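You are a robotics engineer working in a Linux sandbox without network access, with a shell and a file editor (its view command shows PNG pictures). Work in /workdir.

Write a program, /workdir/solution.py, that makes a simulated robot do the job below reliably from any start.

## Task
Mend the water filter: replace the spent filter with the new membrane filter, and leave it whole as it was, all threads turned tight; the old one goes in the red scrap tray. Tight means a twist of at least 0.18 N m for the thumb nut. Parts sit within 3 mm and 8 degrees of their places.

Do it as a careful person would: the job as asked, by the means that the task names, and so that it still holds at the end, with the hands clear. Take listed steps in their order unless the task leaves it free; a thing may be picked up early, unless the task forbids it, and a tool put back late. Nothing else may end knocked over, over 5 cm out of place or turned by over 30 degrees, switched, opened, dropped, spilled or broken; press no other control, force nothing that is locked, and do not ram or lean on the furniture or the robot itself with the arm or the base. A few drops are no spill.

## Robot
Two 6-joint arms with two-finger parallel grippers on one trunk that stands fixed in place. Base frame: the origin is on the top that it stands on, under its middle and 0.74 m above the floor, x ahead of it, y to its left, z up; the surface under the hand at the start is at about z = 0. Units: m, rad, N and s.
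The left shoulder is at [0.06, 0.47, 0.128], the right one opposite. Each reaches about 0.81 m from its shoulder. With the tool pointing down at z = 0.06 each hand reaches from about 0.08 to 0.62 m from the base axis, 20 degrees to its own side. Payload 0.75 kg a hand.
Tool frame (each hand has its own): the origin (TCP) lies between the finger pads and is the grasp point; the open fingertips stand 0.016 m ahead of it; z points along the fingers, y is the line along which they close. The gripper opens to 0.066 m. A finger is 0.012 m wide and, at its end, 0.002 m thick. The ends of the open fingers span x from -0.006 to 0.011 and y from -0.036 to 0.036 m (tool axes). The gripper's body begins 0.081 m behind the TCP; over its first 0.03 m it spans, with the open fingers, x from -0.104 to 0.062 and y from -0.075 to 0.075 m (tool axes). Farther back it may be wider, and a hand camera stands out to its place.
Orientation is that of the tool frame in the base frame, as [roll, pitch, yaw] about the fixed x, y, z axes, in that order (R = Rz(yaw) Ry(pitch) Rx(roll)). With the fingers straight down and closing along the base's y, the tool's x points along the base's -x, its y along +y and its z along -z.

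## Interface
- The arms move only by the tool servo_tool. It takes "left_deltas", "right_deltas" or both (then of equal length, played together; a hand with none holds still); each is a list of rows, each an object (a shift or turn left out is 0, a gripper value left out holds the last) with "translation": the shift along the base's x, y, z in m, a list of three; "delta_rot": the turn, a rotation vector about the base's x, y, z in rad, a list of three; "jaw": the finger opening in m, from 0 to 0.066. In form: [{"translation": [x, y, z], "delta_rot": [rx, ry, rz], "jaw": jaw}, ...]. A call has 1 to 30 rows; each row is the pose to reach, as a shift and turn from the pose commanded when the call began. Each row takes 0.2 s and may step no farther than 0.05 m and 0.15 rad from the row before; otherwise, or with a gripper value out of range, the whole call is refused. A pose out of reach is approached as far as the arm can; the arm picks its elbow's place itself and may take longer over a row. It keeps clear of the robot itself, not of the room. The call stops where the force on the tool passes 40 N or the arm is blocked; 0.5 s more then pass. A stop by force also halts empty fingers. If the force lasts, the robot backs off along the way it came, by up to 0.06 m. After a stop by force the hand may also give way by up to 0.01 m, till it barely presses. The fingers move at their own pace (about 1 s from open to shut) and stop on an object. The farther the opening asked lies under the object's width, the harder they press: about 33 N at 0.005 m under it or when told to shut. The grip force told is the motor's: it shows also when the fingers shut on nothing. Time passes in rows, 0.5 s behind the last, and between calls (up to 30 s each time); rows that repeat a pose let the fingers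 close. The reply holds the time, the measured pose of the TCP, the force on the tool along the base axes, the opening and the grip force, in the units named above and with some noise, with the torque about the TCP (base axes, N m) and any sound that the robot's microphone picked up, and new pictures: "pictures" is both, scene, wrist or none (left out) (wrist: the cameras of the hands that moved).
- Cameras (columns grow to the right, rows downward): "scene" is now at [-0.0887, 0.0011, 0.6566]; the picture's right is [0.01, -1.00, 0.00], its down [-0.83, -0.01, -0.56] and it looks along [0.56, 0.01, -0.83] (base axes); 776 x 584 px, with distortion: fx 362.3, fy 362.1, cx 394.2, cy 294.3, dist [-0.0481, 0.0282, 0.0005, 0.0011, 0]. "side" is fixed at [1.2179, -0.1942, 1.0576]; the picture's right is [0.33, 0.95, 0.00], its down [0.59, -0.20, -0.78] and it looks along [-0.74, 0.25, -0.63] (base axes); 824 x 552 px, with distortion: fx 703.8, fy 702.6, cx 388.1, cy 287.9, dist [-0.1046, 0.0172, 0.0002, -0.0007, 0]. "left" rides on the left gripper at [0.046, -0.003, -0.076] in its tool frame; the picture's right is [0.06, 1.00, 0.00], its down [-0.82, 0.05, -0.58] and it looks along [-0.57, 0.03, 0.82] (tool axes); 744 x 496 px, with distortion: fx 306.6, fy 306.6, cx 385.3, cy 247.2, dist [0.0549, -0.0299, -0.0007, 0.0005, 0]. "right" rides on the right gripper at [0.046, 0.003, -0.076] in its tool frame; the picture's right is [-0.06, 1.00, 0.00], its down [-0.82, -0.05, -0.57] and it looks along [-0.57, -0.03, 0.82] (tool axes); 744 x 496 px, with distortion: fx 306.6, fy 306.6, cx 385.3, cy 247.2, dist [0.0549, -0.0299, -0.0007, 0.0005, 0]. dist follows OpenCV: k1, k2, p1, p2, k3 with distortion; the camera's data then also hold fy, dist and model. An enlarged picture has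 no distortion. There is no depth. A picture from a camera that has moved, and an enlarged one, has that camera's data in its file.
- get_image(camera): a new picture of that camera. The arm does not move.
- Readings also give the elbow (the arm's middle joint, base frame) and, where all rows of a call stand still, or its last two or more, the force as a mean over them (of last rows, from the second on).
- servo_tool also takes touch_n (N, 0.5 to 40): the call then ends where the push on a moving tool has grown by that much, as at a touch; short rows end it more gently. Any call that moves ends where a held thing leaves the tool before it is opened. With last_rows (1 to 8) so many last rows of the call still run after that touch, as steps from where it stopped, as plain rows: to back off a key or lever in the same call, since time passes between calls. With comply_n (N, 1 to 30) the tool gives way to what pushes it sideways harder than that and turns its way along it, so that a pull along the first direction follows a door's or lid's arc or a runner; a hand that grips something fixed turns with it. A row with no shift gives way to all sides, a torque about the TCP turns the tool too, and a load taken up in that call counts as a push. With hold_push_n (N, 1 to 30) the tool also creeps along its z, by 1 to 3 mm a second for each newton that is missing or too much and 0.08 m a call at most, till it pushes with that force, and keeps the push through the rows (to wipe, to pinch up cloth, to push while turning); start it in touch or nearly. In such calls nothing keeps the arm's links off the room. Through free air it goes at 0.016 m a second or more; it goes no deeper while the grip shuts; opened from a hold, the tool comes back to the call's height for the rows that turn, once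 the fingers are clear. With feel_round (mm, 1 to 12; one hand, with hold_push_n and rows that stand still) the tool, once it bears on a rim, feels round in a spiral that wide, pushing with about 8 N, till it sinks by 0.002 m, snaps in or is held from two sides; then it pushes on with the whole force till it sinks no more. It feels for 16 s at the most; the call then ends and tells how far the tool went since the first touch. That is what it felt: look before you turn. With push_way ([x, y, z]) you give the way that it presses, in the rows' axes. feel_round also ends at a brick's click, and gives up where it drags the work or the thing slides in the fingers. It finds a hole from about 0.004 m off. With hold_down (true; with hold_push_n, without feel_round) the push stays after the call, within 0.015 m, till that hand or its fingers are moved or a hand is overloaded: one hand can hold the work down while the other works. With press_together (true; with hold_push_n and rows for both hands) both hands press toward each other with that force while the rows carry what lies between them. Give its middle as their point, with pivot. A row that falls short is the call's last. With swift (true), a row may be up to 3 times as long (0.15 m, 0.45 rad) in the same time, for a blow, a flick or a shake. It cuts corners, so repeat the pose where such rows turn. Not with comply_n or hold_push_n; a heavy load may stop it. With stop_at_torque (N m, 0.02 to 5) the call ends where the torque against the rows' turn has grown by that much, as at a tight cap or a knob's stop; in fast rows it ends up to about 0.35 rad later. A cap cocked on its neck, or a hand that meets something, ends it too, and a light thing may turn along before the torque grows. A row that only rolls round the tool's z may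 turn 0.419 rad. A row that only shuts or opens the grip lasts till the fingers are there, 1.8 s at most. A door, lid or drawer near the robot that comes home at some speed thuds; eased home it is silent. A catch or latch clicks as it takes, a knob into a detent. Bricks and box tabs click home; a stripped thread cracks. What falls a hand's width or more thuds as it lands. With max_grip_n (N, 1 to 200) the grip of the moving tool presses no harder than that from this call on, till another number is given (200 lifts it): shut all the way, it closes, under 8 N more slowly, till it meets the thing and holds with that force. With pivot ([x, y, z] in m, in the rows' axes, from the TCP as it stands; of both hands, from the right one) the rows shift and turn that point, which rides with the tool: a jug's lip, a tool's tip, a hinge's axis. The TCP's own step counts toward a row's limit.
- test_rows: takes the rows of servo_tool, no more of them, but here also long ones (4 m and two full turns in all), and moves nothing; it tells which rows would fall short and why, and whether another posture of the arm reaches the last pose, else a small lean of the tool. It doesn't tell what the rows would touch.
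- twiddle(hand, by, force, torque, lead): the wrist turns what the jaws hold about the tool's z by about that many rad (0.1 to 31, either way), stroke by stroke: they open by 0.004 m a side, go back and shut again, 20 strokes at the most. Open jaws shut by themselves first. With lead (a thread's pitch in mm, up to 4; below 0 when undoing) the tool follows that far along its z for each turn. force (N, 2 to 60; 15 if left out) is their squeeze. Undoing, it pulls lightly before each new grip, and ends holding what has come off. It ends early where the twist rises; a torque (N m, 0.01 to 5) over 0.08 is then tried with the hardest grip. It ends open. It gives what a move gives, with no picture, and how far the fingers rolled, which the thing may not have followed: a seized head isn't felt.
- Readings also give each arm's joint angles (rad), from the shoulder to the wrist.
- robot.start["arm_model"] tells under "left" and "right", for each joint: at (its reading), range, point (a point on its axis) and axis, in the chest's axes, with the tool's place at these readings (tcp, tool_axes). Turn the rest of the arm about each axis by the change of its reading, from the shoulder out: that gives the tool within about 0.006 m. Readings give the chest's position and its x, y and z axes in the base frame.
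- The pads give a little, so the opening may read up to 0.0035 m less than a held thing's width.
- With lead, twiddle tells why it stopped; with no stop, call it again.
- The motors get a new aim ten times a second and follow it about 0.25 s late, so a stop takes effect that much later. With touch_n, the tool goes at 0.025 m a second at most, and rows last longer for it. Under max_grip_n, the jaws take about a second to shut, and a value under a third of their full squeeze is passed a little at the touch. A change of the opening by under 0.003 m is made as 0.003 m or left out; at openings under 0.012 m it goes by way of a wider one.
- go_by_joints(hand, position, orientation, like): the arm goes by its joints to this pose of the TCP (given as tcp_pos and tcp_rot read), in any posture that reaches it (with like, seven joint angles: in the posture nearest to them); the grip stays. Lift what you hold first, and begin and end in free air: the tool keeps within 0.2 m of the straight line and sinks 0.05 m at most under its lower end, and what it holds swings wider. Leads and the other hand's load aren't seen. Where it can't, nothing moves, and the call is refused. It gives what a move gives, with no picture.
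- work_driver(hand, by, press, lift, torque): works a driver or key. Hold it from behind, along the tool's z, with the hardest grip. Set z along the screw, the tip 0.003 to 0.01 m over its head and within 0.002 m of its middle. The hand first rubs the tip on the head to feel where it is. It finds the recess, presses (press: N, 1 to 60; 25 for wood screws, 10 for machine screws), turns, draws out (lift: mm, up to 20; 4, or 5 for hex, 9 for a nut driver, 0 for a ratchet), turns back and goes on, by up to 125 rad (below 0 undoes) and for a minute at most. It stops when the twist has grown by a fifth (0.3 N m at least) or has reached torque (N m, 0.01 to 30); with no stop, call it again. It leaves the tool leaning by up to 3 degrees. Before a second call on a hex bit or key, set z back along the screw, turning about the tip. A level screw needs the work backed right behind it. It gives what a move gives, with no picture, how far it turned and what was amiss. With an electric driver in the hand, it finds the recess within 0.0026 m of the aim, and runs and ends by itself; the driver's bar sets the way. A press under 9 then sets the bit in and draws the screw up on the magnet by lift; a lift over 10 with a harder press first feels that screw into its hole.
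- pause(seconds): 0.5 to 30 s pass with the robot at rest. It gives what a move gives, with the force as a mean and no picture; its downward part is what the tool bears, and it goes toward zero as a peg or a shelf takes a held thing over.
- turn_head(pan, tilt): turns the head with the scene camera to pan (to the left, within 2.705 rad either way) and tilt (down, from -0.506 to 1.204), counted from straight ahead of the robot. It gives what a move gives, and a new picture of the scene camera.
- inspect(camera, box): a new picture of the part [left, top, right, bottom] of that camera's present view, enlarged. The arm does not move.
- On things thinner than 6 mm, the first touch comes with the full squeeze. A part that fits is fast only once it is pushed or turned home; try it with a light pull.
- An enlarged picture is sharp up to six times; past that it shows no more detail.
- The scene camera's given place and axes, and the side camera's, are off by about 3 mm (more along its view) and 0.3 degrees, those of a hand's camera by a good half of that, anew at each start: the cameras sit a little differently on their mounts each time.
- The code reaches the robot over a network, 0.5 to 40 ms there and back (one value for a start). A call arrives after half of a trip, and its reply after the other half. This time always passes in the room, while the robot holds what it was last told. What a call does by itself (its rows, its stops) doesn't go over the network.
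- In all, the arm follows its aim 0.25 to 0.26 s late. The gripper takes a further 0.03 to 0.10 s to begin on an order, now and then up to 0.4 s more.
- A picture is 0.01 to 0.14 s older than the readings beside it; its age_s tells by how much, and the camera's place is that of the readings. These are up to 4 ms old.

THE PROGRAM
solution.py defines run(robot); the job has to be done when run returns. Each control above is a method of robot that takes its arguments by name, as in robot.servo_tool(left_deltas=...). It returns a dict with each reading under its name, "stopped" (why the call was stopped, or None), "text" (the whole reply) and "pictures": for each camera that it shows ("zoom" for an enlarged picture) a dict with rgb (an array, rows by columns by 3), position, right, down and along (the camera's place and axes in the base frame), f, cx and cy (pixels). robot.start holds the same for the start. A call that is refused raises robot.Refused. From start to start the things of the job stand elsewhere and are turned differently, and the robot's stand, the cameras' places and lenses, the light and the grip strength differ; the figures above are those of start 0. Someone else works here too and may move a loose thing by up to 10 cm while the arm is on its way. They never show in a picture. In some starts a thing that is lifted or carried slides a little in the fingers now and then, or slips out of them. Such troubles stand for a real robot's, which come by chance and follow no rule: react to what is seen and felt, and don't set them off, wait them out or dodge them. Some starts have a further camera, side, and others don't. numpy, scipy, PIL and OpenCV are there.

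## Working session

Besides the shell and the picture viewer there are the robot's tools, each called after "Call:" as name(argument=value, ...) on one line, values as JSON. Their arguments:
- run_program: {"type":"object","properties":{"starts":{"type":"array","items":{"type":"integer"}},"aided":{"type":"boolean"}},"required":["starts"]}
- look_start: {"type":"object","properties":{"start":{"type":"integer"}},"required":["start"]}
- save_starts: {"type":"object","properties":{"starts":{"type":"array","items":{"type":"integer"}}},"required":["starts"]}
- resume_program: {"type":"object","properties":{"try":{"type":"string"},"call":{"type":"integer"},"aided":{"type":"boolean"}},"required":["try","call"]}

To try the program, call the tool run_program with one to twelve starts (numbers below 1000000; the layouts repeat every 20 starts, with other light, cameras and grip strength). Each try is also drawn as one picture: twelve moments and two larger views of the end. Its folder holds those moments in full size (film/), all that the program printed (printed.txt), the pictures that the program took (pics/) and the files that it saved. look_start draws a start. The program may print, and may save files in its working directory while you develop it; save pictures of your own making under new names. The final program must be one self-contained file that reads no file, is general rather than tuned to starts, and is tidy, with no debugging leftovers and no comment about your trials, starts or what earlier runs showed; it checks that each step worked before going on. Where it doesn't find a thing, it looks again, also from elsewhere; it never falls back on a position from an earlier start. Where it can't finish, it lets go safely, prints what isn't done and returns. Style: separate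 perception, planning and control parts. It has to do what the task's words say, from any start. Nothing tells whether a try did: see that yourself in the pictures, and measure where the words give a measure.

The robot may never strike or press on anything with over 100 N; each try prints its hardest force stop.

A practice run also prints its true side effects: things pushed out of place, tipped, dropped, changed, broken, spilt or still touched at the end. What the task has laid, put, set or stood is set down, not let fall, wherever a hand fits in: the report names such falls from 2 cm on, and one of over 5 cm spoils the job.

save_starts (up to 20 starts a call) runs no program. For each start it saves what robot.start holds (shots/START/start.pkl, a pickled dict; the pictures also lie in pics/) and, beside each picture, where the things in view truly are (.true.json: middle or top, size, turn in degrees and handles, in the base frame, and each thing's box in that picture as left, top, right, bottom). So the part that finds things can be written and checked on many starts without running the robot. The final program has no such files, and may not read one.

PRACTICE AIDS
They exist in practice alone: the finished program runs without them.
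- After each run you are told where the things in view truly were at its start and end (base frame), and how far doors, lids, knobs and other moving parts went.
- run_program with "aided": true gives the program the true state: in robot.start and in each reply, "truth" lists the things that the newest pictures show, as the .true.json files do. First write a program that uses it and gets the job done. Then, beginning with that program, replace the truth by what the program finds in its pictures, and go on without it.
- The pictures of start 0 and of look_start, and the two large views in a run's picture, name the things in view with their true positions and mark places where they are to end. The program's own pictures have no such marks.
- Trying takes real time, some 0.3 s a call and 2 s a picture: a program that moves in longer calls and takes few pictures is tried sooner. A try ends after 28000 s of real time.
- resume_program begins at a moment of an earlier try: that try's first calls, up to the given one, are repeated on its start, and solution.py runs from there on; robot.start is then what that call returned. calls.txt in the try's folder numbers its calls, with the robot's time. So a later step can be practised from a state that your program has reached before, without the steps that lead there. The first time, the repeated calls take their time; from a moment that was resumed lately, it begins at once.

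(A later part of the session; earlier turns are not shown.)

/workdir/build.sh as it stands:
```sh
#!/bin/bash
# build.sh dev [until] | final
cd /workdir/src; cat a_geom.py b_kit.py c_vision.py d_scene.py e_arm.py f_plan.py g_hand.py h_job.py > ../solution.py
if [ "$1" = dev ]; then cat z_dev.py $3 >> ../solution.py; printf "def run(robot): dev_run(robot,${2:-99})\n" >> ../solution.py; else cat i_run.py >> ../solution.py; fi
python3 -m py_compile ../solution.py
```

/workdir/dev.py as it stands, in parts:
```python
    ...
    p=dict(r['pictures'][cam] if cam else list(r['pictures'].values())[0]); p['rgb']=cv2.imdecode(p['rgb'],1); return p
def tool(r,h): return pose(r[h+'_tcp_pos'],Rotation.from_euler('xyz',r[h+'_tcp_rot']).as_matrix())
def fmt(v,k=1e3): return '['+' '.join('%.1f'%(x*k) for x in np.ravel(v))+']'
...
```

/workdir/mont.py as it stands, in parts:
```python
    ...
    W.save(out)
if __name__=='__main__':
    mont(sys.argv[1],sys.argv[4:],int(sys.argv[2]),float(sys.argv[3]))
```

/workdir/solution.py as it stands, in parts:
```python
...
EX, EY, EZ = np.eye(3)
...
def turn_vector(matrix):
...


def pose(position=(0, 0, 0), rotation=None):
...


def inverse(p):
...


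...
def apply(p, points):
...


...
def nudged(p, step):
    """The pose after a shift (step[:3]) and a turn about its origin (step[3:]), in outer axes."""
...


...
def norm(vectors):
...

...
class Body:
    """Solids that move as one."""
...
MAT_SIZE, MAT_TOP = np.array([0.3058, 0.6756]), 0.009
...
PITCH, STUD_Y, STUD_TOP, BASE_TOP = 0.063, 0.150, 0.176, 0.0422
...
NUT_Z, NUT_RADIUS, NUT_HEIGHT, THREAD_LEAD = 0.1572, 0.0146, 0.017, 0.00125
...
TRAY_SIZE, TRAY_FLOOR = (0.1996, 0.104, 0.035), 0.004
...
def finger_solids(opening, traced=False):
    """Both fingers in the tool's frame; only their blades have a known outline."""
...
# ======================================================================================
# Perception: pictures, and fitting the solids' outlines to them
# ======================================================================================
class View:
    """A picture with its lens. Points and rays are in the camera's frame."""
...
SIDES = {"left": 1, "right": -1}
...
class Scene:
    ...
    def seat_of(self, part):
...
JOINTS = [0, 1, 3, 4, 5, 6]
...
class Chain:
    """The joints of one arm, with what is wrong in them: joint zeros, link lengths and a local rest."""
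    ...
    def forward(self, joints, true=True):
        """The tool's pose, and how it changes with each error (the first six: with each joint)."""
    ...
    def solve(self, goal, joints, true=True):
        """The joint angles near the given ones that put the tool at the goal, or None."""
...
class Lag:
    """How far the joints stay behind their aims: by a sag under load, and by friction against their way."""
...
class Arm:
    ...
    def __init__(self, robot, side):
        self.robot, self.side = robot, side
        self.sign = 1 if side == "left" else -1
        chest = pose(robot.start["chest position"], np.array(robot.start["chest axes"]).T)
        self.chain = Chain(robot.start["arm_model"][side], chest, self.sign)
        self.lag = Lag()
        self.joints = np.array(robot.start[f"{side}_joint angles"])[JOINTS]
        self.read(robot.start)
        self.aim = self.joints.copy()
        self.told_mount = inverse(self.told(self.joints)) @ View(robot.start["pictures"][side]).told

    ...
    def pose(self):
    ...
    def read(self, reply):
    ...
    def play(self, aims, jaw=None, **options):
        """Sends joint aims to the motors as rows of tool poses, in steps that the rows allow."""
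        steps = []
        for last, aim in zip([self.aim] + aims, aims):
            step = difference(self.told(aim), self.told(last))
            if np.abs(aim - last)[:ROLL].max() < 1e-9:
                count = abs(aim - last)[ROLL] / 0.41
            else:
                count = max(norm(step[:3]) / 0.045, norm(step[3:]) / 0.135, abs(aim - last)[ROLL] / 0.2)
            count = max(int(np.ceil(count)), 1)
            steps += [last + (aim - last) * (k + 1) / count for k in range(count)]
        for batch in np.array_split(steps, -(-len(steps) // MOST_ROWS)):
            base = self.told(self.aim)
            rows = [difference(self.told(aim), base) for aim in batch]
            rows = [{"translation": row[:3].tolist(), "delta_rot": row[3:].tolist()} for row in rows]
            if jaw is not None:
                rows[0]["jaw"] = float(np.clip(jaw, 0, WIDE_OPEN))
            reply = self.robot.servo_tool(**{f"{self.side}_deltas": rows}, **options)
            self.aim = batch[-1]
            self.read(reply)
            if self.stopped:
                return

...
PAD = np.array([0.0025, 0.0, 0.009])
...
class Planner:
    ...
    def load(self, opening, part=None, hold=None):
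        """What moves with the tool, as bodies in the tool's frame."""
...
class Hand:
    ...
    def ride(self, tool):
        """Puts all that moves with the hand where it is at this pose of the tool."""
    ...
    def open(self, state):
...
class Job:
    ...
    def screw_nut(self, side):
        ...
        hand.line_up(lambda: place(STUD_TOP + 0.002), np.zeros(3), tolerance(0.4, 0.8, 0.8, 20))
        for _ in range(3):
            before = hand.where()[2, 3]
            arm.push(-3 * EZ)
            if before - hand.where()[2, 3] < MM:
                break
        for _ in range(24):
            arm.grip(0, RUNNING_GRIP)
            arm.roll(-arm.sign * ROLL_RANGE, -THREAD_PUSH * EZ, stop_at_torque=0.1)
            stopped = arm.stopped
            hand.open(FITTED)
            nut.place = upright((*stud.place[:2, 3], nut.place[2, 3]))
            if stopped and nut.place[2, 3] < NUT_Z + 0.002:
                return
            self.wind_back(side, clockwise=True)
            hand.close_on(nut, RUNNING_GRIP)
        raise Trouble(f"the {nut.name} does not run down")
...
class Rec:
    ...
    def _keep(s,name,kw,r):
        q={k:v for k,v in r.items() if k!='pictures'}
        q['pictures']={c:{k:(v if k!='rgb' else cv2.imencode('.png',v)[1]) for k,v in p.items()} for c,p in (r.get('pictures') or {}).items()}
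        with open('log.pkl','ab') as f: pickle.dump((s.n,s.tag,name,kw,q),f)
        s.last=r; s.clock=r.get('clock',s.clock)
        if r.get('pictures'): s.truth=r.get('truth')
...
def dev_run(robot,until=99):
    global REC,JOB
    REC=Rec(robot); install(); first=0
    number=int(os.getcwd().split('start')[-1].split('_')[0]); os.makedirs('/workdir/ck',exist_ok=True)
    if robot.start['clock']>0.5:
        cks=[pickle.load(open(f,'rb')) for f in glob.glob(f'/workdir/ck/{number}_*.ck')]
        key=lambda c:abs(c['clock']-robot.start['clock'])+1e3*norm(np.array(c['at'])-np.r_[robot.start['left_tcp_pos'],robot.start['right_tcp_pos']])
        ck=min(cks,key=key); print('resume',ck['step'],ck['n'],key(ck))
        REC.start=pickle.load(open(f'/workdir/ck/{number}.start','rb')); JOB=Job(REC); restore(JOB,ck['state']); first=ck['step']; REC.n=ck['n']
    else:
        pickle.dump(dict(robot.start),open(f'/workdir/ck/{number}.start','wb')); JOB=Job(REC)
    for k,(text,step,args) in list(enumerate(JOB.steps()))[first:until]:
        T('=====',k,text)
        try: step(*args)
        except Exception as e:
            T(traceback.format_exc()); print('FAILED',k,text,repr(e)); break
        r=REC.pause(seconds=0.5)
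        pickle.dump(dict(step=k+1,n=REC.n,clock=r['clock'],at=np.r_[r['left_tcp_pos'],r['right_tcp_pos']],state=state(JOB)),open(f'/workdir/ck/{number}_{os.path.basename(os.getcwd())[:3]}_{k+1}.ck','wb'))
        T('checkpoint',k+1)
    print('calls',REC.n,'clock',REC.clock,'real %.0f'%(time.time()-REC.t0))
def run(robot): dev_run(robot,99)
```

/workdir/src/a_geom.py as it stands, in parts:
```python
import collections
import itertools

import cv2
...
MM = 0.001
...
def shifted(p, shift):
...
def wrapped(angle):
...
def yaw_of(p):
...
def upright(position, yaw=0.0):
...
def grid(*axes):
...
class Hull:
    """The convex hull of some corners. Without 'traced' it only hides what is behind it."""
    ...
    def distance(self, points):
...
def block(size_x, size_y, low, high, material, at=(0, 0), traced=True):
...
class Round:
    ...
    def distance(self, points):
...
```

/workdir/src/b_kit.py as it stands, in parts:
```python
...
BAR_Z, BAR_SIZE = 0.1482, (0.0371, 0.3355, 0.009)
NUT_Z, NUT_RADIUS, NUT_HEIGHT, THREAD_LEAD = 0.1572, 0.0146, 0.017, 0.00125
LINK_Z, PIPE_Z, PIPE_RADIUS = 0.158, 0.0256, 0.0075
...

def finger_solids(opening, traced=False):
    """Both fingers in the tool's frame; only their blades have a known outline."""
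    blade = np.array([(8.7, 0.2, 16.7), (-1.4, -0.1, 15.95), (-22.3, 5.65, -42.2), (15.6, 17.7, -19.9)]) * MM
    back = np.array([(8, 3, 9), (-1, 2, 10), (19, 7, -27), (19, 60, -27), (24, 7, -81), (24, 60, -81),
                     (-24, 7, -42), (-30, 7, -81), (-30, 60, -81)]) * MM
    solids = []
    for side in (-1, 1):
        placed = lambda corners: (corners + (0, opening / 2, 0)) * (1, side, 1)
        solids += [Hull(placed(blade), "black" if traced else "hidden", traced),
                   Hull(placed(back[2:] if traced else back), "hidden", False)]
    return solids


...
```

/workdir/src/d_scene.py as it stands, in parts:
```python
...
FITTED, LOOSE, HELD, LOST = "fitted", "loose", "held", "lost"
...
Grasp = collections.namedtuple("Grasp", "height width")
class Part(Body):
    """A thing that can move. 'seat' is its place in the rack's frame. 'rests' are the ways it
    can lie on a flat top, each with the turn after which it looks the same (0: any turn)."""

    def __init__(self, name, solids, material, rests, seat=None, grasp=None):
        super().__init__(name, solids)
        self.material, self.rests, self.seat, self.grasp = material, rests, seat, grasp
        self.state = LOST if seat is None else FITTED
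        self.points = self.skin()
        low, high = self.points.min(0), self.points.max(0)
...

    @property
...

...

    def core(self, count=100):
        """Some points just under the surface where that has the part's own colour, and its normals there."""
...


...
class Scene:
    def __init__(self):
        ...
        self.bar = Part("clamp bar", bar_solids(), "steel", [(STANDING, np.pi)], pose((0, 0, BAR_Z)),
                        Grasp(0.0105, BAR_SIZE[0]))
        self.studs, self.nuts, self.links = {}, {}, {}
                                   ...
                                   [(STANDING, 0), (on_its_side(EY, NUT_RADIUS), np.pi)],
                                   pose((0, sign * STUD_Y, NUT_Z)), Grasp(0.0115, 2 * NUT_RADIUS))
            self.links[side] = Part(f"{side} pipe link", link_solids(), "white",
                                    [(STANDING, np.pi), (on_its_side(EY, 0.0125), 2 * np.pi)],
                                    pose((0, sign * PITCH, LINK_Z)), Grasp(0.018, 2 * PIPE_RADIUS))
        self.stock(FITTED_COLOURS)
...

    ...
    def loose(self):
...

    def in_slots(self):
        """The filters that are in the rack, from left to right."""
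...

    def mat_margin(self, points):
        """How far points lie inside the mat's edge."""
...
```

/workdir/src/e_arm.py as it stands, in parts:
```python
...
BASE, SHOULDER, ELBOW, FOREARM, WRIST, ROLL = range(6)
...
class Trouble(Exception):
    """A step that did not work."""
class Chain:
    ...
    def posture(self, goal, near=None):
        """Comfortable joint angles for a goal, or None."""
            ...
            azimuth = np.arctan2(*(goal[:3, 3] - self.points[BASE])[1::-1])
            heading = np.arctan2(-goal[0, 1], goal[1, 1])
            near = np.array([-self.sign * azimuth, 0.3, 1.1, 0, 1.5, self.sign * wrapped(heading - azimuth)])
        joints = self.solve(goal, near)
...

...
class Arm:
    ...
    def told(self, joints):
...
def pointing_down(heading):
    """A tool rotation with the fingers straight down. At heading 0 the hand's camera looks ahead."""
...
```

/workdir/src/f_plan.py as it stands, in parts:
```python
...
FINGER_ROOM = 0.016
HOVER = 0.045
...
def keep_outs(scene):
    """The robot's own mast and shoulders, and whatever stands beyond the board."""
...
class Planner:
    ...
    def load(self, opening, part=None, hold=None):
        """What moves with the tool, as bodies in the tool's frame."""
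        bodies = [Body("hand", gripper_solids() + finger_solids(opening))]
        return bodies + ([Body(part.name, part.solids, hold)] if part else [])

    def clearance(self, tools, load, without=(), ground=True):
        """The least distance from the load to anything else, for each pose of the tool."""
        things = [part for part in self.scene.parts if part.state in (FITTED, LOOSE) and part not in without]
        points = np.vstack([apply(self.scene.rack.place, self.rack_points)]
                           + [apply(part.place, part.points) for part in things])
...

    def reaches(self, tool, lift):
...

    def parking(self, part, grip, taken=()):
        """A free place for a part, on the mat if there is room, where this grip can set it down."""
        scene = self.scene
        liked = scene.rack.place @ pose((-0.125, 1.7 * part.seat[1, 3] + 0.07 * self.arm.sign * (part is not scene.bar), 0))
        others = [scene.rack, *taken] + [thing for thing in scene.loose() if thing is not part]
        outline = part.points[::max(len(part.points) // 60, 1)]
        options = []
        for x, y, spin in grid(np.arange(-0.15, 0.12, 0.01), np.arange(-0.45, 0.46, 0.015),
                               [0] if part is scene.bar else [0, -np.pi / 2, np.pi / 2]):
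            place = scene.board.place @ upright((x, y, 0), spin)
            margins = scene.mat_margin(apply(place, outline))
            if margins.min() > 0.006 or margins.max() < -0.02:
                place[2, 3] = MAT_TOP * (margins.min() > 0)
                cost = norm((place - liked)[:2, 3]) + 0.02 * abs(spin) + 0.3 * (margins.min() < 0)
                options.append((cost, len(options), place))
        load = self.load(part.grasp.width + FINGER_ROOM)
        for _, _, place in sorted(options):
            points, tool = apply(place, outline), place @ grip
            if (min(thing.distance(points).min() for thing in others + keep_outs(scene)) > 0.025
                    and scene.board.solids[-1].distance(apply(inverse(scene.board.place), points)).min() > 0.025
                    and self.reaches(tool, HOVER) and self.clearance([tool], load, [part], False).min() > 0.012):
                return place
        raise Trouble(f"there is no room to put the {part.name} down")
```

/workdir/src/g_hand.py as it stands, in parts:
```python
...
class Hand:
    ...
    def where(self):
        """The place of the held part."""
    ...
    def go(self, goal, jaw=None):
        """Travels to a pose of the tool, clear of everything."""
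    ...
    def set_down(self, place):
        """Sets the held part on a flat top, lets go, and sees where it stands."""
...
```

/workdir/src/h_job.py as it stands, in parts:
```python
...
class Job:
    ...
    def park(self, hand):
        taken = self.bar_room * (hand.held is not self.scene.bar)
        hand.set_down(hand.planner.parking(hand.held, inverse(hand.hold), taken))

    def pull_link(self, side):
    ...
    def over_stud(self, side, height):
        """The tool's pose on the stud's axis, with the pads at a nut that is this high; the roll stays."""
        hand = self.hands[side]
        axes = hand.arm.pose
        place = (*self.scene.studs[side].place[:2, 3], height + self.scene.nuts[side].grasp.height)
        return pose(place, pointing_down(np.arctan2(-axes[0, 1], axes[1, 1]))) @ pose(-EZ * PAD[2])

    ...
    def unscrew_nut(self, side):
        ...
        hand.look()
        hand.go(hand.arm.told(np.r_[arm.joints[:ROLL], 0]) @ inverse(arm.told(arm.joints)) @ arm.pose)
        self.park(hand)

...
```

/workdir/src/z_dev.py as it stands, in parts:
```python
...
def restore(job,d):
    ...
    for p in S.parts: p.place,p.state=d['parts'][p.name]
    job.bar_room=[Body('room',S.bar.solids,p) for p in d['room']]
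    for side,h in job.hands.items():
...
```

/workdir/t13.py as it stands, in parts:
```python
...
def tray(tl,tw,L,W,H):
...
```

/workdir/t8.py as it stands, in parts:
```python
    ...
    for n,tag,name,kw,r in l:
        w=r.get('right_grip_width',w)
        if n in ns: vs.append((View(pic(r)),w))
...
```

```bash
cd /workdir; cat > mock.py <<'E'
"""A kinematic stand-in robot: catches crashes and planning failures before a real run. No hand pictures."""
import pickle, sys, os, json, numpy as np, shutil
from scipy.spatial.transform import Rotation as Rot
G={'__name__':'sol'}; exec(compile(open('/workdir/solution.py').read(),'solution.py','exec'),G); globals().update({k:v for k,v in G.items() if not k.startswith('__')})
class Mock:
    class Refused(Exception): pass
    def __init__(s,start):
        s.start=pickle.load(open(f'/workdir/shots/{start}/start.pkl','rb'))
        s.K={h:Chain(s.start['arm_model'][h],pose(s.start['chest position']),g) for h,g in SIDES.items()}
        s.q={h:s.K[h].zero.copy() for h in s.K}; s.aim={h:s.q[h].copy() for h in s.K}; s.w={h:.066 for h in s.K}; s.t=0; s.M={}; s.nutz={h:NUT_Z for h in s.K}; s.on={h:True for h in s.K}; s.pics=0
        for h in s.K: s.M[h]=inverse(s.fk(h,s.q[h]))@View(s.start['pictures'][h]).told
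    def fk(s,h,q): return s.K[h].forward(q)[0]
    def reply(s,**k):
        r=dict(stopped=None,text='',clock=s.t,pictures={})
        for h in s.K:
            T=s.fk(h,s.q[h]); q=np.zeros(7); q[JOINTS]=s.q[h]
            r.update({h+'_tcp_pos':list(T[:3,3]),h+'_tcp_rot':list(Rot.from_matrix(T[:3,:3]).as_euler('xyz')),h+'_force':[0,0,0],h+'_torque':[0,0,0],h+'_grip_width':s.w[h],h+'_gripper_force':0.,h+'_joint angles':list(q)})
        r.update(k); return r
    def step(s,h,aim):
        s.aim[h]=aim; free=aim-Lag.SAG*s.K[h].forward(aim)[1][2,:6]; old=s.q[h]
        q=np.clip(old,free-Lag.FRICTION,free+Lag.FRICTION)
        J=G['JOB']; H=J.hands[h]; S=J.scene; stop=None
        if H.held:
            P=s.fk(h,q)@H.hold; part=H.held; near=norm((P-S.seat_of(part))[:2,3])<0.02
            lo,hi=(part.seat[2,3] if near else MAT_TOP+TRAY_FLOOR*(norm((P-S.tray.place)[:2,3])<.05)),9
            if part in S.nuts.values() and near:
                if not s.on[h] and P[2,3]<STUD_TOP: s.on[h]=True; s.nutz[h]=NUT_Z+.003
                if s.on[h]:
                    d=s.K[h].sign*(q[5]-old[5])*THREAD_LEAD/2/np.pi
                    if s.nutz[h]+d<NUT_Z-1e-9 and d<0: q[5]=old[5]+(q[5]-old[5])*(NUT_Z-s.nutz[h])/d; stop='torque'; d=NUT_Z-s.nutz[h]
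                    s.nutz[h]+=d; lo=hi=s.nutz[h]
                    if lo>NUT_Z+.0035: s.on[h]=False; hi=9
            z=np.clip(P[2,3],lo,hi)
            if z!=P[2,3]:
                q=q.copy(); q[1]+=(z-P[2,3])/s.K[h].forward(q)[1][2,1]
        s.q[h]=q; return stop
    def servo_tool(s,**kw):
        stop=None
        for h in s.K:
            rows=kw.get(h+'_deltas')
            if not rows: continue
            assert len(rows)<=30
            T0=s.fk(h,s.aim[h]); P=T0
            for row in rows:
                T=nudged(T0,np.r_[row.get('translation',[0,0,0]),row.get('delta_rot',[0,0,0])])
                v=turn_vector(P[:3,:3].T@T[:3,:3]); assert norm((T-P)[:3,3])<=.05 and norm(v)<=(.419 if norm(v[:2])<.003 else .15),v
                st=s.step(h,s.K[h].solve(T,s.aim[h])); P=T; s.t+=.2
                if 'jaw' in row:
                    s.t+=.8; s.w[h]=row['jaw']
                    if row['jaw']<.005:
                        J=G['JOB']; c=[p for p in J.scene.parts if p.grasp and p.state!='lost' and norm(apply(p.place,EZ*p.grasp.height)-apply(s.fk(h,s.q[h]),PAD))<.012]
                        s.w[h]=(J.hands[h].held or c[0]).grasp.width-.002
                if st and 'stop_at_torque' in kw: stop=st; s.aim[h]=s.q[h]; break
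        s.t+=.5
        return s.reply(stopped=stop)
    def pic(s,camera):
        p=dict(s.start['pictures'][camera]); s.pics+=1
        if camera in s.K:
            T=s.fk(camera,s.q[camera])@s.M[camera]; p.update(position=T[:3,3],right=T[:3,0],down=T[:3,1],along=T[:3,2])
        return p
    def get_image(s,camera): return dict(stopped=None,text='',pictures={camera:s.pic(camera)})
    def inspect(s,camera,box): return dict(stopped=None,text='',pictures={'zoom':s.pic(camera)})
    def go_by_joints(s,hand,position,orientation,like=None):
        s.step(hand,s.K[hand].solve(pose(position,Rot.from_euler('xyz',orientation).as_matrix()),s.q[hand])); return s.reply()
    def turn_head(s,**kw): return dict(s.reply(),pictures={'scene':s.pic('scene')})
    def pause(s,**kw): return s.reply()
def locate(h,view,parts=()):
    h.view,h.fingers=view,Body('fingers',finger_solids(h.arm.width)); h.ride(h.arm.pose); return True
Hand.locate=locate; Hand.sees=lambda h,p:True
class NoPng:
    def __getattr__(s,k): return (lambda *a:(0,None)) if k=='imencode' else getattr(cv2,k)
G['cv2']=NoPng()
for n in sys.argv[1:]:
    d='/tmp/mock_start%d'%(900000+int(n)); shutil.rmtree(d,ignore_errors=True); os.makedirs(d); os.chdir(d)
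    m=Mock(int(n)); G['run'](m); G['install']=lambda:None; print(n,'pictures',m.pics,flush=True)
os.system('rm -f /workdir/ck/9000*')
E
export OMP_NUM_THREADS=1; time python3 mock.py 0; grep -E "=====| go " /tmp/mock_start900000/trace.txt | cut -c1-150 | head -70; tail -20 /tmp/mock_start900000/trace.txt
```

```text
FAILED 0 look the kit over Trouble('there is no room to put the clamp bar down')
calls 10 clock 6.400000000000002 real 6
0 pictures 6
#0 t0 ===== 0 look the kit over
#4 t3 l go [-82.1 373.6 300.0] miss [0.0 -0.1 -0.0][-0.0 0.0 -0.0] q [ 0.51 -0.47  1.78 -0.    1.83  0.51] lean 0
#8 t6 r go [-82.1 -366.5 300.0] miss [0.0 0.1 -0.0][0.0 0.0 0.0] q [ 0.51 -0.47  1.78  0.    1.83  0.51] lean 0
#0 t0 ===== 0 look the kit over
#2 t0 l look True 0.00/0 corr [0.0 0.0 0.0][0.0 0.0 0.0] |
#4 t3 l go [-82.1 373.6 300.0] miss [0.0 -0.1 -0.0][-0.0 0.0 -0.0] q [ 0.51 -0.47  1.78 -0.    1.83  0.51] lean 0
#5 t3 l look True 0.00/0 corr [0.0 0.0 0.0][0.0 0.0 0.0] |
#6 t3 r look True 0.00/0 corr [0.0 0.0 0.0][0.0 0.0 0.0] |
#8 t6 r go [-82.1 -366.5 300.0] miss [0.0 0.1 -0.0][0.0 0.0 0.0] q [ 0.51 -0.47  1.78  0.    1.83  0.51] lean 0
#9 t6 r look True 0.00/0 corr [0.0 0.0 0.0][0.0 0.0 0.0] |
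#10 t6 Traceback (most recent call last):
  File "solution.py", line 1847, in dev_run
    try: step(*args)
         ~~~~^^^^^^^
  File "solution.py", line 1570, in prepare
    self.bar_room = [Body("room for the bar", scene.bar.solids, planner.parking(scene.bar, grip))]
                                                                ~~~~~~~~~~~~~~~^^^^^^^^^^^^^^^^^
  File "solution.py", line 1300, in parking
    raise Trouble(f"there is no room to put the {part.name} down")
sol.Trouble: there is no room to put the clamp bar down

real	0m6.229s
user	0m5.475s
sys	0m0.634s
```

```bash
cd /workdir; export OMP_NUM_THREADS=1; cat > t14.py <<'E'
import sys; sys.argv=['x']
exec(open('mock.py').read())
os.chdir('/tmp'); m=Mock(0); G['dev_run'](m,1); J=G['JOB']; S=J.scene; P=J.hands['right'].planner; bar=S.bar
grip=P.grip(bar,[bar.place],np.pi/2,0.06); print(grip.round(3))
place=shifted(S.rack.place,(-0.125,-0.05,MAT_TOP)); tool=place@grip
print(P.reaches(tool,HOVER),P.arm.chain.posture(tool),P.clearance([tool],P.load(0.05),[bar],False))
print([t.distance(apply(place,bar.points)).min() for t in [S.rack,*S.loose(),*keep_outs(S)]])
E
python3 t14.py
```

```text
Traceback (most recent call last):
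  File "/workdir/t14.py", line 3, in <module>
    os.chdir('/tmp'); m=Mock(0); G['dev_run'](m,1); J=G['JOB']; S=J.scene; P=J.hands['right'].planner; bar=S.bar
                                 ~~~~~~~~~~~~^^^^^
  File "solution.py", line 1837, in dev_run
    number=int(os.getcwd().split('start')[-1].split('_')[0]); os.makedirs('/workdir/ck',exist_ok=True)
ValueError: invalid literal for int() with base 10: '/tmp'
```

```bash
cd /workdir; export OMP_NUM_THREADS=1; sed -i "s#os.chdir('/tmp')#os.chdir('/tmp/mock_start900000')#" t14.py; python3 t14.py; wc -l src/* solution.py
```

```text
FAILED 0 look the kit over Trouble('there is no room to put the clamp bar down')
calls 10 clock 6.400000000000002 real 6
[[-0.    -1.     0.     0.   ]
 [-0.996  0.     0.087  0.002]
 [-0.087  0.    -0.996  0.02 ]
 [ 0.     0.     0.     1.   ]]
True [ 1.24120821  0.38340263  1.73495073  0.03423772  0.94176816 -0.34695775] [0.00902716]
[np.float64(0.06067439338128174), np.float64(0.0992976498323904), np.float64(0.08107542529832787), np.float64(0.09670868351490297), np.float64(0.2693085836355997)]
   246 src/a_geom.py
   112 src/b_kit.py
   296 src/c_vision.py
   211 src/d_scene.py
   306 src/e_arm.py
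   130 src/f_plan.py
   204 src/g_hand.py
   257 src/h_job.py
    91 src/z_dev.py
  1854 solution.py
  3707 total
```

```bash
cd /workdir; export OMP_NUM_THREADS=1; python3 - <<'E'
p='src/b_kit.py'; s=open(p).read()
a=s.index('def finger_solids'); 
s=s[:a]+'''BLADE = np.array([(8.7, 0.2, 16.7), (-1.4, -0.1, 15.95), (-22.3, 5.65, -42.2), (15.6, 17.7, -19.9)]) * MM


def on_both_fingers(corners, opening, material, traced=False):
    return [Hull((corners + (0, opening / 2, 0)) * (1, side, 1), material, traced) for side in (-1, 1)]


def finger_solids(opening, traced=False):
    """The fingers as the hand's camera sees them, in the tool's frame; only the blades have a known outline."""
    back = np.array([(8, 3, 9), (-1, 2, 10), (19, 7, -27), (19, 60, -27), (24, 7, -81), (24, 60, -81),
                     (-24, 7, -42), (-30, 7, -81), (-30, 60, -81)]) * MM
    return (on_both_fingers(BLADE, opening, "black" if traced else "hidden", traced)
            + on_both_fingers(back[2:] if traced else back, opening, "hidden"))


def finger_bulk(opening):
    """The room that the fingers need."""
    corners = np.vstack([BLADE, grid([-0.030, 0.024], [0, 0.042], [-0.081]), grid([-0.003, 0.010], [0.003], [0.016])])
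    return on_both_fingers(corners, opening, "hidden")


def gripper_solids():
    """The gripper's body and its camera, in the tool's frame."""
    return [block(0.166, 0.150, -0.20, -0.081, "hidden", (-0.021, 0), False),
            block(0.055, 0.050, -0.10, -0.064, "hidden", (0.055, 0), False)]

'''
open(p,'w').write(s)
p='src/f_plan.py'; s=open(p).read()
s=s.replace("gripper_solids() + finger_solids(opening)","gripper_solids() + finger_bulk(opening)"); open(p,'w').write(s)
E
./build.sh dev; time python3 mock.py 0; grep -E "=====| go " /tmp/mock_start900000/trace.txt | cut -c1-150 | head -70; tail -20 /tmp/mock_start900000/trace.txt
```

```text
FAILED 11 screw the left thumb nut on Trouble('the left hand has no grip on the left thumb nut')
calls 465 clock 653.3000000000056 real 18
0 pictures 95
#0 t0 ===== 0 look the kit over
#4 t3 l go [-82.1 373.6 300.0] miss [0.0 -0.1 -0.0][-0.0 0.0 -0.0] q [ 0.51 -0.47  1.78 -0.    1.83  0.51] lean 0
#8 t6 r go [-82.1 -366.5 300.0] miss [0.0 0.1 -0.0][0.0 0.0 0.0] q [ 0.51 -0.47  1.78  0.    1.83  0.51] lean 0
#11 t6 ===== 1 pull the right pipe link off
#12 t12 r go [-0.2 -60.4 230.0] miss [0.1 -0.1 -0.0][-0.0 -0.0 -0.0] q [ 1.    0.47  0.89  0.    1.78 -0.57] lean 0
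#22 t24 r go [-129.8 -237.1 80.8] miss [0.0 0.0 0.1][0.0 -0.0 0.0] q [ 1.05 -0.17  2.28 -0.    1.04 -0.52] lean 0
#31 t30 ===== 2 pull the left pipe link off
#32 t35 r go [-82.1 -366.4 300.1] miss [0.0 -0.1 -0.1][-0.0 0.0 -0.0] q [ 0.51 -0.47  1.78  0.    1.83  0.51] lean 0
#33 t41 l go [0.1 60.5 230.0] miss [0.0 0.0 -0.0][0.0 -0.0 0.0] q [ 1.01  0.5   0.84 -0.    1.8  -0.57] lean 0
#44 t56 l go [-87.0 375.6 71.8] miss [-0.0 -0.2 0.1][-0.1 0.0 0.0] q [ 0.51 -0.38  2.5  -0.    1.02  0.51] lean 0
#59 t68 ===== 3 unscrew the left thumb nut
#60 t73 l go [0.4 150.0 222.6] miss [-0.1 -0.0 0.1][-0.0 0.0 -0.0] q [0.89 0.2  1.33 0.   1.61 0.89] lean 0
#169 t234 l go [0.6 149.8 220.6] miss [-0.0 0.1 0.2][-0.0 -0.0 -0.0] q [ 0.89  0.2   1.34  0.    1.61 -0.  ] lean 0
#171 t245 l go [0.5 375.4 65.6] miss [-0.0 0.0 -0.1][0.0 0.0 -0.0] q [ 0.36 -0.09  2.26  0.    0.98  2.85] lean 0
#186 t257 ===== 4 unscrew the right thumb nut
#188 t265 l go [-82.1 373.5 300.0] miss [0.1 0.1 -0.0][0.0 -0.0 0.0] q [ 0.51 -0.47  1.78  0.    1.83  0.51] lean 0
#189 t268 r go [-0.4 -150.0 222.7] miss [0.0 -0.0 -0.0][-0.0 -0.0 -0.0] q [0.88 0.18 1.36 0.   1.6  0.88] lean 0
#294 t425 r go [-0.2 -150.0 221.5] miss [-0.3 0.1 0.0][-0.0 0.0 0.0] q [ 0.88  0.17  1.37 -0.    1.6  -0.  ] lean 0
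#295 t431 r go [-69.8 -374.6 65.5] miss [-0.1 0.0 -0.0][0.0 0.0 -0.0] q [ 0.45 -0.32  2.47 -0.    0.98  0.89] lean 0
#310 t443 ===== 5 lift the clamp bar off
#312 t453 r go [0.2 2.1 210.1] miss [-0.2 -0.4 2.8][0.3 -0.1 -0.0] q [ 1.04  0.68  0.6   0.04  1.79 -0.51] lean 5
#323 t467 r go [-129.7 2.1 73.1] miss [0.0 0.1 0.7][0.1 -0.0 0.0] q [ 1.29  0.46  1.44  0.03  1.16 -0.3 ] lean 5
#333 t474 ===== 6 put the spent filter in the scrap tray
#334 t479 r go [-82.1 -366.5 300.1] miss [0.0 0.1 -0.1][-0.0 0.0 0.0] q [ 0.51 -0.47  1.78  0.    1.83  0.51] lean 0
#335 t484 l go [0.1 -31.9 212.7] miss [-0.2 0.4 2.6][-0.2 -0.1 -0.0] q [ 1.1   0.65  0.67 -0.01  1.57  0.04] lean 15
#346 t499 l go [-9.8 267.6 205.5] miss [0.0 -0.0 -0.1][0.0 0.0 -0.0] q [ 0.62 -0.26  1.95  0.12  1.22 -0.46] lean 15
#356 t507 ===== 7 put the new filter in
#357 t511 l go [-82.1 373.6 300.1] miss [0.0 -0.0 -0.1][0.0 0.0 0.0] q [ 0.51 -0.47  1.78  0.    1.83  0.51] lean 0
#358 t514 r go [-7.9 -259.9 200.7] miss [-0.1 -0.0 0.3][0.1 -0.0 -0.0] q [ 0.68 -0.1   1.78  0.    1.47  0.78] lean 0
#367 t525 r go [2.5 -31.5 219.2] miss [-0.0 0.0 -0.0][0.0 0.0 0.0] q [1.02 0.6  0.7  0.   1.83 1.03] lean 0
#380 t536 ===== 8 put the clamp bar back
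#382 t544 r go [-129.8 1.0 73.6] miss [-0.1 0.0 0.0][0.0 -0.0 0.0] q [ 1.28  0.46  1.45  0.03  1.15 -0.3 ] lean 5
#391 t555 r go [-0.0 1.7 225.7] miss [0.0 0.0 -0.1][-0.0 0.0 -0.0] q [ 1.04  0.72  0.48  0.04  1.87 -0.51] lean 5
#405 t566 ===== 9 screw the right thumb nut on
#407 t575 r go [-67.7 -373.6 65.5] miss [-0.1 0.0 -0.0][0.0 0.0 0.0] q [ 0.45 -0.31  2.47  0.    0.98  0.44] lean 0
#415 t585 r go [-30.3 -150.0 226.5] miss [-0.1 0.0 0.0][0.0 0.0 0.0] q [0.94 0.11 1.44 0.   1.59 0.94] lean 0
#417 t586 r go [-0.3 -150.0 216.5] miss [-0.0 0.0 0.0][0.0 0.0 -0.0] q [0.88 0.17 1.39 0.   1.58 0.88] lean 0
#446 t627 ===== 10 tighten the right thumb nut
#463 t642 ===== 11 screw the left thumb nut on
#465 t653 r go [-82.1 -366.4 300.2] miss [-0.0 -0.0 -0.2][-0.0 0.0 -0.0] q [ 0.51 -0.47  1.78  0.    1.83  0.51] lean 0
#448 t629 r look True 0.00/0 corr [0.0 0.0 0.0][0.0 0.0 0.0] | right thumb nut:- 0.00/0;
#454 t635 r settle [0.2 -0.1 -0.1][0.8 -0.7 0.0] -> [-0.1 -0.1 -0.0][0.8 -0.7 -0.0]
#455 t636 r grip (0, 200.0) moved [0.0 0.0 0.0][0.0 0.0 0.0] w 0.027200000000000002
#460 t641 r grip (0.045200000000000004,) moved [0.0 0.0 -0.0][-0.0 0.0 -0.0] w 0.045200000000000004
#461 t642 r move [-0.2 -149.8 222.8] miss [-0.0 -0.0 -0.0][-0.0 0.0 -0.0]
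#462 t642 r look True 0.00/0 corr [0.0 0.0 0.0][0.0 0.0 0.0] | right thumb nut:- 0.00/0;
#463 t642 checkpoint 11
#463 t642 ===== 11 screw the left thumb nut on
#465 t653 r go [-82.1 -366.4 300.2] miss [-0.0 -0.0 -0.2][-0.0 0.0 -0.0] q [ 0.51 -0.47  1.78  0.    1.83  0.51] lean 0
#465 t653 Traceback (most recent call last):
  File "solution.py", line 1854, in dev_run
    try: step(*args)
         ~~~~^^^^^^^
  File "solution.py", line 1712, in screw_nut
    hand.take(nut, hand.planner.grip(nut, [nut.place], 0.0, leans=[0]) @ pose(EX * PAD[0]))
                   ~~~~~~~~~~~~~~~~~^^^^^^^^^^^^^^^^^^^^^^^^^^^^^^^^^^
  File "solution.py", line 1244, in grip
    raise Trouble(f"the {self.arm.side} hand has no grip on the {part.name}")
sol.Trouble: the left hand has no grip on the left thumb nut

real	0m18.746s
user	0m18.280s
sys	0m0.460s
```

```bash
cd /workdir; export OMP_NUM_THREADS=1; python3 - <<'E'
p='src/f_plan.py'; s=open(p).read()
s=s.replace('''    def clearance(self, tools, load, without=(), ground=True):
        """The least distance from the load to anything else, for each pose of the tool."""
        things = [part for part in self.scene.parts if part.state in (FITTED, LOOSE) and part not in without]
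''','''    def clearance(self, tools, load, without=(), ground=True, also=()):
        """The least distance from the load to anything else, for each pose of the tool."""
        things = [part for part in self.scene.parts if part.state in (FITTED, LOOSE) and part not in without]
        things += also
''')
a=s.index('    def parking(')
s=s[:a]+'''    def parking(self, part, grip, taken=()):
        """A free place for a part where this grip can set it down; 'taken' are things yet to be put down."""
        scene = self.scene
        liked = apply(scene.rack.place, part.lay_by)
        others = [scene.rack, scene.ring(), *taken, *scene.loose(), *keep_outs(scene)]
        outline = part.points[::max(len(part.points) // 60, 1)]
        options = []
        for x, y, spin in grid(np.arange(-0.24, 0.12, 0.01), np.arange(-0.45, 0.46, 0.01),
                               [0] if part is scene.bar else [0, -np.pi / 2, np.pi / 2]):
            place = scene.board.place @ upright((x, y, 0), spin)
            margins = scene.mat_margin(apply(place, outline))
            if margins.min() > 0.006 or margins.max() < -0.025:
                place[2, 3] = MAT_TOP * (margins.min() > 0)
                hard_to_see = margins.min() < 0 and part.material != "black"
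                options.append((norm(place[:2, 3] - liked[:2]) + 0.01 * abs(spin) + 0.4 * hard_to_see, len(options), place))
        load = self.load(part.grasp.width + FINGER_ROOM)
        for _, _, place in sorted(options):
            points, tool = apply(place, outline), place @ grip
            if (all(thing.distance(points).min() > 0.025 for thing in others) and self.reaches(tool, HOVER)
                    and self.clearance([tool], load, ground=False, also=taken)[0] > 0.014):
                return place
        raise Trouble(f"there is no room to put the {part.name} down")

'''
open(p,'w').write(s)
p='src/d_scene.py'; s=open(p).read()
s=s.replace('''    can lie on a flat top, each with the turn after which it looks the same (0: any turn)."""

    def __init__(self, name, solids, material, rests, seat=None, grasp=None):
        super().__init__(name, solids)
        self.material, self.rests, self.seat, self.grasp = material, rests, seat, grasp
''','''    can lie on a flat top, each with the turn after which it looks the same (0: any turn).
    'lay_by' is the spot, in the rack's frame, near which it is best put aside."""

    def __init__(self, name, solids, material, rests, seat=None, grasp=None, lay_by=None):
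        super().__init__(name, solids)
        self.material, self.rests, self.seat, self.grasp, self.lay_by = material, rests, seat, grasp, lay_by
''')
s=s.replace("Grasp(0.0105, BAR_SIZE[0]))","Grasp(0.0105, BAR_SIZE[0]), (-0.12, -0.13, 0))")
s=s.replace("Grasp(0.0115, 2 * NUT_RADIUS))","Grasp(0.0115, 2 * NUT_RADIUS),\n                                   (0.03, sign * 0.41, 0))")
s=s.replace("Grasp(0.018, 2 * PIPE_RADIUS))","Grasp(0.018, 2 * PIPE_RADIUS),\n                                    (-0.115, 0.12 + sign * 0.04, 0))")
s=s.replace('''    def in_slots(self):''','''    def ring(self):
        return Body("ring", self.board.solids[-1:], self.board.place)

    def in_slots(self):''')
s=s.replace('''    def core(self''','''    def stand_in(self, place):
        """A twin of the part at a place where it is going to be."""
        twin = copy.copy(self)
        twin.place = place
        return twin

    def core(self''')
open(p,'w').write(s)
p='src/a_geom.py'; s=open(p).read()
s=s.replace("import collections\n","import collections\nimport copy\n"); open(p,'w').write(s)
p='src/h_job.py'; s=open(p).read()
s=s.replace('''[Body("room for the bar", scene.bar.solids, planner.parking(scene.bar, grip))]''','''[scene.bar.stand_in(planner.parking(scene.bar, grip))]''')
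s=s.replace('''        taken = self.bar_room * (hand.held is not self.scene.bar)
        hand.set_down(hand.planner.parking(hand.held, inverse(hand.hold), taken))
''','''        scene, part = self.scene, hand.held
        if part.round:
            hand.hold = hand.hold @ upright((0, 0, 0), heading_of(hand.arm.pose) - yaw_of(hand.where()))
        taken = [scene.spent.stand_in(scene.tray.place)] + self.bar_room * (part is not scene.bar)
        hand.set_down(hand.planner.parking(part, inverse(hand.hold), taken))
''')
s=s.replace('''        hand.go(hand.arm.told(np.r_[arm.joints[:ROLL], 0]) @ inverse(arm.told(arm.joints)) @ arm.pose)\n''','')
s=s.replace('''        hand = self.hands[side]
        axes = hand.arm.pose
''','')
s=s.replace("pointing_down(np.arctan2(-axes[0, 1], axes[1, 1]))","pointing_down(heading_of(self.hands[side].arm.pose))")
open(p,'w').write(s)
p='src/e_arm.py'; s=open(p).read()
s=s.replace('''            heading = np.arctan2(-goal[0, 1], goal[1, 1])
''','').replace("wrapped(heading - azimuth)","wrapped(heading_of(goal) - azimuth)")
s+='''
def heading_of(tool):
    return float(np.arctan2(-tool[0, 1], tool[1, 1]))

'''
open(p,'w').write(s)
p='src/z_dev.py'; s=open(p).read()
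s=s.replace("[Body('room',S.bar.solids,p) for p in d['room']]","[S.bar.stand_in(p) for p in d['room']]"); open(p,'w').write(s)
E
./build.sh dev; (python3 mock.py 0 1 8 16 > v/o1.txt & python3 mock.py 4 11 17 19 > v/o2.txt; wait); cat v/o1.txt v/o2.txt;  grep -E "=====| go " /tmp/mock_start900000/trace.txt | cut -c1-150 | head -70
```

```text
FAILED 14 push the right pipe link on Trouble('the left hand has no free way to [0.24 0.37 0.3 ]')
calls 547 clock 747.1000000000176 real 19
0 pictures 110
FAILED 2 pull the left pipe link off Trouble('the right hand has no free way to [ 0.24 -0.37  0.3 ]')
calls 32 clock 31.39999999999995 real 6
1 pictures 12
FAILED 14 push the right pipe link on Trouble('the left hand has no free way to [0.24 0.37 0.3 ]')
calls 560 clock 760.6000000000192 real 19
8 pictures 110
FAILED 1 pull the right pipe link off Trouble('the right hand has no free way to [0.093 0.116 0.072]')
calls 21 clock 19.699999999999974 real 8
16 pictures 9
calls 624 clock 851.8000000000333 real 19
4 pictures 124
FAILED 2 pull the left pipe link off Trouble('the right hand has no free way to [ 0.24 -0.37  0.3 ]')
calls 32 clock 31.19999999999995 real 6
11 pictures 12
FAILED 14 push the right pipe link on Trouble('the left hand has no free way to [0.24 0.37 0.3 ]')
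calls 547 clock 753.3000000000187 real 19
17 pictures 110
FAILED 14 push the right pipe link on Trouble('the left hand has no free way to [0.24 0.37 0.3 ]')
calls 578 clock 793.2000000000253 real 17
19 pictures 116
#0 t0 ===== 0 look the kit over
#4 t3 l go [-82.1 373.6 300.0] miss [0.0 -0.1 -0.0][-0.0 0.0 -0.0] q [ 0.51 -0.47  1.78 -0.    1.83  0.51] lean 0
#8 t6 r go [-82.1 -366.5 300.0] miss [0.0 0.1 -0.0][0.0 0.0 0.0] q [ 0.51 -0.47  1.78  0.    1.83  0.51] lean 0
#11 t6 ===== 1 pull the right pipe link off
#12 t12 r go [-0.2 -60.4 230.0] miss [0.1 -0.1 -0.0][-0.0 -0.0 -0.0] q [ 1.    0.47  0.89  0.    1.78 -0.57] lean 0
#22 t24 r go [-209.7 -157.1 71.8] miss [-0.0 0.1 0.1][0.0 0.0 -0.0] q [ 1.4  -0.    2.13 -0.    1.02 -0.17] lean 0
#37 t36 ===== 2 pull the left pipe link off
#38 t41 r go [-81.2 -366.1 299.0] miss [-0.9 -0.4 1.0][0.2 -0.2 0.0] q [ 0.51 -0.47  1.78 -0.    1.83  0.51] lean 0
#39 t47 l go [0.1 60.5 230.0] miss [0.0 0.0 -0.0][0.0 -0.0 0.0] q [ 1.01  0.5   0.84 -0.    1.8  -0.57] lean 0
#49 t58 l go [-119.6 148.0 80.8] miss [0.0 -0.1 0.1][-0.0 -0.0 0.0] q [ 1.16  0.1   1.95 -0.    1.09 -0.41] lean 0
#59 t66 ===== 3 unscrew the left thumb nut
#61 t75 l go [0.4 150.0 222.8] miss [0.0 0.0 -0.1][0.0 -0.0 0.0] q [0.89 0.2  1.33 0.   1.61 0.89] lean 0
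#168 t233 l go [30.5 410.3 65.5] miss [-0.0 0.1 -0.0][0.0 0.0 -0.0] q [ 0.21 -0.04  2.19  0.    0.99  0.21] lean 0
#183 t245 ===== 4 unscrew the right thumb nut
#184 t248 l go [-82.0 373.6 300.0] miss [-0.0 -0.1 -0.0][-0.0 0.0 -0.0] q [ 0.51 -0.47  1.78  0.    1.83  0.51] lean 0
#185 t252 r go [-0.3 -149.9 222.1] miss [-0.1 -0.1 0.6][0.1 -0.1 0.0] q [0.88 0.18 1.36 0.   1.6  0.88] lean 0
#291 t413 r go [30.2 -409.6 65.5] miss [-0.0 -0.0 -0.0][-0.0 0.0 -0.0] q [ 0.19 -0.04  2.19 -0.    0.99  0.19] lean 0
#306 t425 ===== 5 lift the clamp bar off
#308 t434 r go [0.2 2.0 210.8] miss [-0.2 -0.3 2.1][0.2 -0.1 -0.0] q [ 1.04  0.68  0.6   0.04  1.79 -0.51] lean 5
#319 t448 r go [-119.7 -127.9 73.8] miss [0.0 0.0 0.0][0.0 -0.0 -0.0] q [ 1.15  0.1   1.98  0.04  0.98 -0.44] lean 5
#329 t455 ===== 6 put the spent filter in the scrap tray
#330 t461 r go [-82.1 -366.5 300.1] miss [-0.0 0.1 -0.1][0.0 0.0 0.0] q [ 0.51 -0.47  1.78  0.    1.83  0.51] lean 0
#331 t466 l go [0.1 -31.9 213.3] miss [-0.1 0.3 2.0][-0.2 -0.1 0.0] q [ 1.1   0.65  0.67 -0.01  1.57  0.04] lean 15
#342 t481 l go [-9.8 267.6 205.4] miss [0.0 -0.0 -0.0][0.0 0.0 0.0] q [ 0.62 -0.26  1.95  0.12  1.22 -0.46] lean 15
#352 t488 ===== 7 put the new filter in
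#353 t492 l go [-82.1 373.6 300.1] miss [0.0 -0.0 -0.1][0.0 0.0 -0.0] q [ 0.51 -0.47  1.78  0.    1.83  0.51] lean 0
#354 t495 r go [-7.9 -259.9 200.8] miss [-0.1 0.0 0.2][0.0 -0.0 -0.0] q [ 0.68 -0.1   1.78  0.    1.47  0.78] lean 0
#363 t507 r go [2.5 -31.5 219.2] miss [-0.0 0.0 -0.0][0.0 0.0 0.0] q [1.02 0.6  0.7  0.   1.83 1.03] lean 0
#376 t517 ===== 8 put the clamp bar back
#377 t524 r go [-120.3 -129.4 73.4] miss [0.0 0.1 0.3][0.0 -0.0 -0.0] q [ 1.15  0.1   1.99  0.04  0.98 -0.44] lean 5
#386 t535 r go [-0.0 1.7 225.8] miss [0.0 0.0 -0.1][-0.0 0.0 -0.0] q [ 1.04  0.72  0.48  0.05  1.87 -0.51] lean 5
#400 t546 ===== 9 screw the right thumb nut on
#402 t555 r go [31.8 -409.3 65.5] miss [-0.0 0.0 0.0][0.0 -0.0 -0.0] q [ 0.19 -0.04  2.19 -0.    0.99  0.19] lean 0
#410 t565 r go [-30.3 -150.1 226.5] miss [-0.1 0.1 0.0][0.0 0.0 0.0] q [ 0.94  0.11  1.44 -0.    1.59  0.94] lean 0
#412 t566 r go [-0.3 -150.0 216.5] miss [-0.0 -0.0 0.0][0.0 -0.0 -0.0] q [0.88 0.17 1.39 0.   1.58 0.88] lean 0
#441 t607 ===== 10 tighten the right thumb nut
#458 t623 ===== 11 screw the left thumb nut on
#460 t634 r go [-82.1 -366.4 300.2] miss [-0.0 -0.0 -0.2][-0.0 0.0 -0.0] q [ 0.51 -0.47  1.78  0.    1.83  0.51] lean 0
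#461 t638 l go [32.2 410.0 65.4] miss [-0.1 0.1 0.1][0.0 -0.0 -0.0] q [ 0.21 -0.03  2.18  0.    0.99  0.21] lean 0
#469 t649 l go [-29.6 150.0 226.5] miss [-0.1 -0.0 0.0][-0.0 0.0 -0.0] q [0.95 0.13 1.41 0.   1.6  0.95] lean 0
#471 t651 l go [0.4 150.0 216.5] miss [-0.0 -0.0 0.0][-0.0 0.0 -0.0] q [0.89 0.2  1.36 0.   1.59 0.89] lean 0
#500 t690 ===== 12 tighten the left thumb nut
#517 t706 ===== 13 push the left pipe link on
#519 t720 l go [-120.2 149.5 81.0] miss [-0.0 -0.0 -0.0][-0.0 0.0 0.0] q [ 1.16  0.1   1.96 -0.    1.09 -0.41] lean 0
#528 t730 l go [0.1 60.5 229.1] miss [0.0 -0.0 -0.1][0.0 0.0 0.0] q [ 1.01  0.5   0.84 -0.    1.8  -0.57] lean 0
#547 t747 ===== 14 push the right pipe link on
```

```bash
cd /workdir; export OMP_NUM_THREADS=1; tail -32 /tmp/mock_start900000/trace.txt | cut -c1-170 | head -20; grep -B12 Traceback /tmp/mock_start900001/trace.txt | cut -c1-170
```

```text
#538 t739 l push -10.0 moved [-1.0 1.5 -0.1][0.2 0.1 0.0] [-1.0 62.4 184.8] F [0. 0. 0.] w 0.013
#539 t740 l push -14.0 moved [-1.6 2.5 -0.1][0.3 0.2 0.0] [-2.6 64.9 184.7] F [0. 0. 0.] w 0.013
#540 t741 l push -18.0 moved [-2.2 3.5 -0.1][0.4 0.2 0.0] [-4.8 68.4 184.5] F [0. 0. 0.] w 0.013
#541 t742 l push -23.0 moved [-3.0 4.7 -0.2][0.5 0.3 -0.0] [-7.8 73.1 184.3] F [0. 0. 0.] w 0.013
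#542 t743 l push -28.0 moved [-1.8 2.9 -59.1][6.6 4.2 -0.0] [-9.6 75.9 125.3] F [0. 0. 0.] w 0.013
#544 t746 l grip (0.031,) moved [0.0 0.0 0.0][0.0 0.0 0.0] w 0.031
#545 t747 l move [-9.6 75.9 170.2] miss [-0.0 0.0 0.1][-0.0 -0.0 -0.0]
#546 t747 l look True 0.00/0 corr [0.0 0.0 0.0][0.0 0.0 0.0] | left pipe link:- 0.00/0;
#547 t747 checkpoint 14
#547 t747 ===== 14 push the right pipe link on
#547 t747 Traceback (most recent call last):
  File "solution.py", line 1870, in dev_run
    try: step(*args)
         ~~~~^^^^^^^
  File "solution.py", line 1770, in fit_link
    scene, hand = self.scene, self.use(side)
                              ~~~~~~~~^^^^^^
  File "solution.py", line 1566, in use
    self.hands["left" if side == "right" else "right"].rest()
    ~~~~~~~~~~~~~~~~~~~~~~~~~~~~~~~~~~~~~~~~~~~~~~~~~~~~~~~^^
#22 t24 r go [-129.5 112.9 80.9] miss [-0.1 0.0 0.0][0.0 0.0 0.0] q [ 1.43  1.06  0.32 -0.    1.76 -0.14] lean 0
#23 t24 r look True 0.00/0 corr [0.0 0.0 0.0][0.0 0.0 0.0] | right pipe link:- 0.00/0; hold [0.0 0.0 0.0][0.0 0.0 0.0]
#24 t26 r move [-129.5 112.8 40.6] miss [-0.0 0.1 0.4][0.0 0.0 0.0]
#25 t26 r look True 0.00/0 corr [0.0 0.0 0.0][0.0 0.0 0.0] | right pipe link:- 0.00/0; hold [0.0 0.0 0.0][0.0 0.0 0.0]
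#25 t26 r settle [-0.2 -0.2 0.3][0.0 0.0 -0.0] -> [-0.2 -0.2 0.3][0.0 0.0 -0.0]
#26 t27 r push -3.0 moved [-0.2 -1.0 -4.8][-0.5 0.1 -0.0] [-129.6 112.1 35.9] F [0. 0. 0.] w 0.013
#27 t28 r push -3.0 moved [-0.0 -0.0 -0.0][-0.0 0.0 0.0] [-129.6 112.1 35.9] F [0. 0. 0.] w 0.013
#29 t30 r grip (0.031,) moved [0.0 0.0 0.0][0.0 -0.0 0.0] w 0.031
#30 t31 r move [-129.6 112.1 58.4] miss [-0.0 0.0 -0.0][-0.0 0.0 0.0]
#31 t31 r look True 0.00/0 corr [0.0 0.0 0.0][0.0 0.0 0.0] | right pipe link:- 0.00/0;
#32 t31 checkpoint 2
#32 t31 ===== 2 pull the left pipe link off
#32 t31 Traceback (most recent call last):
```

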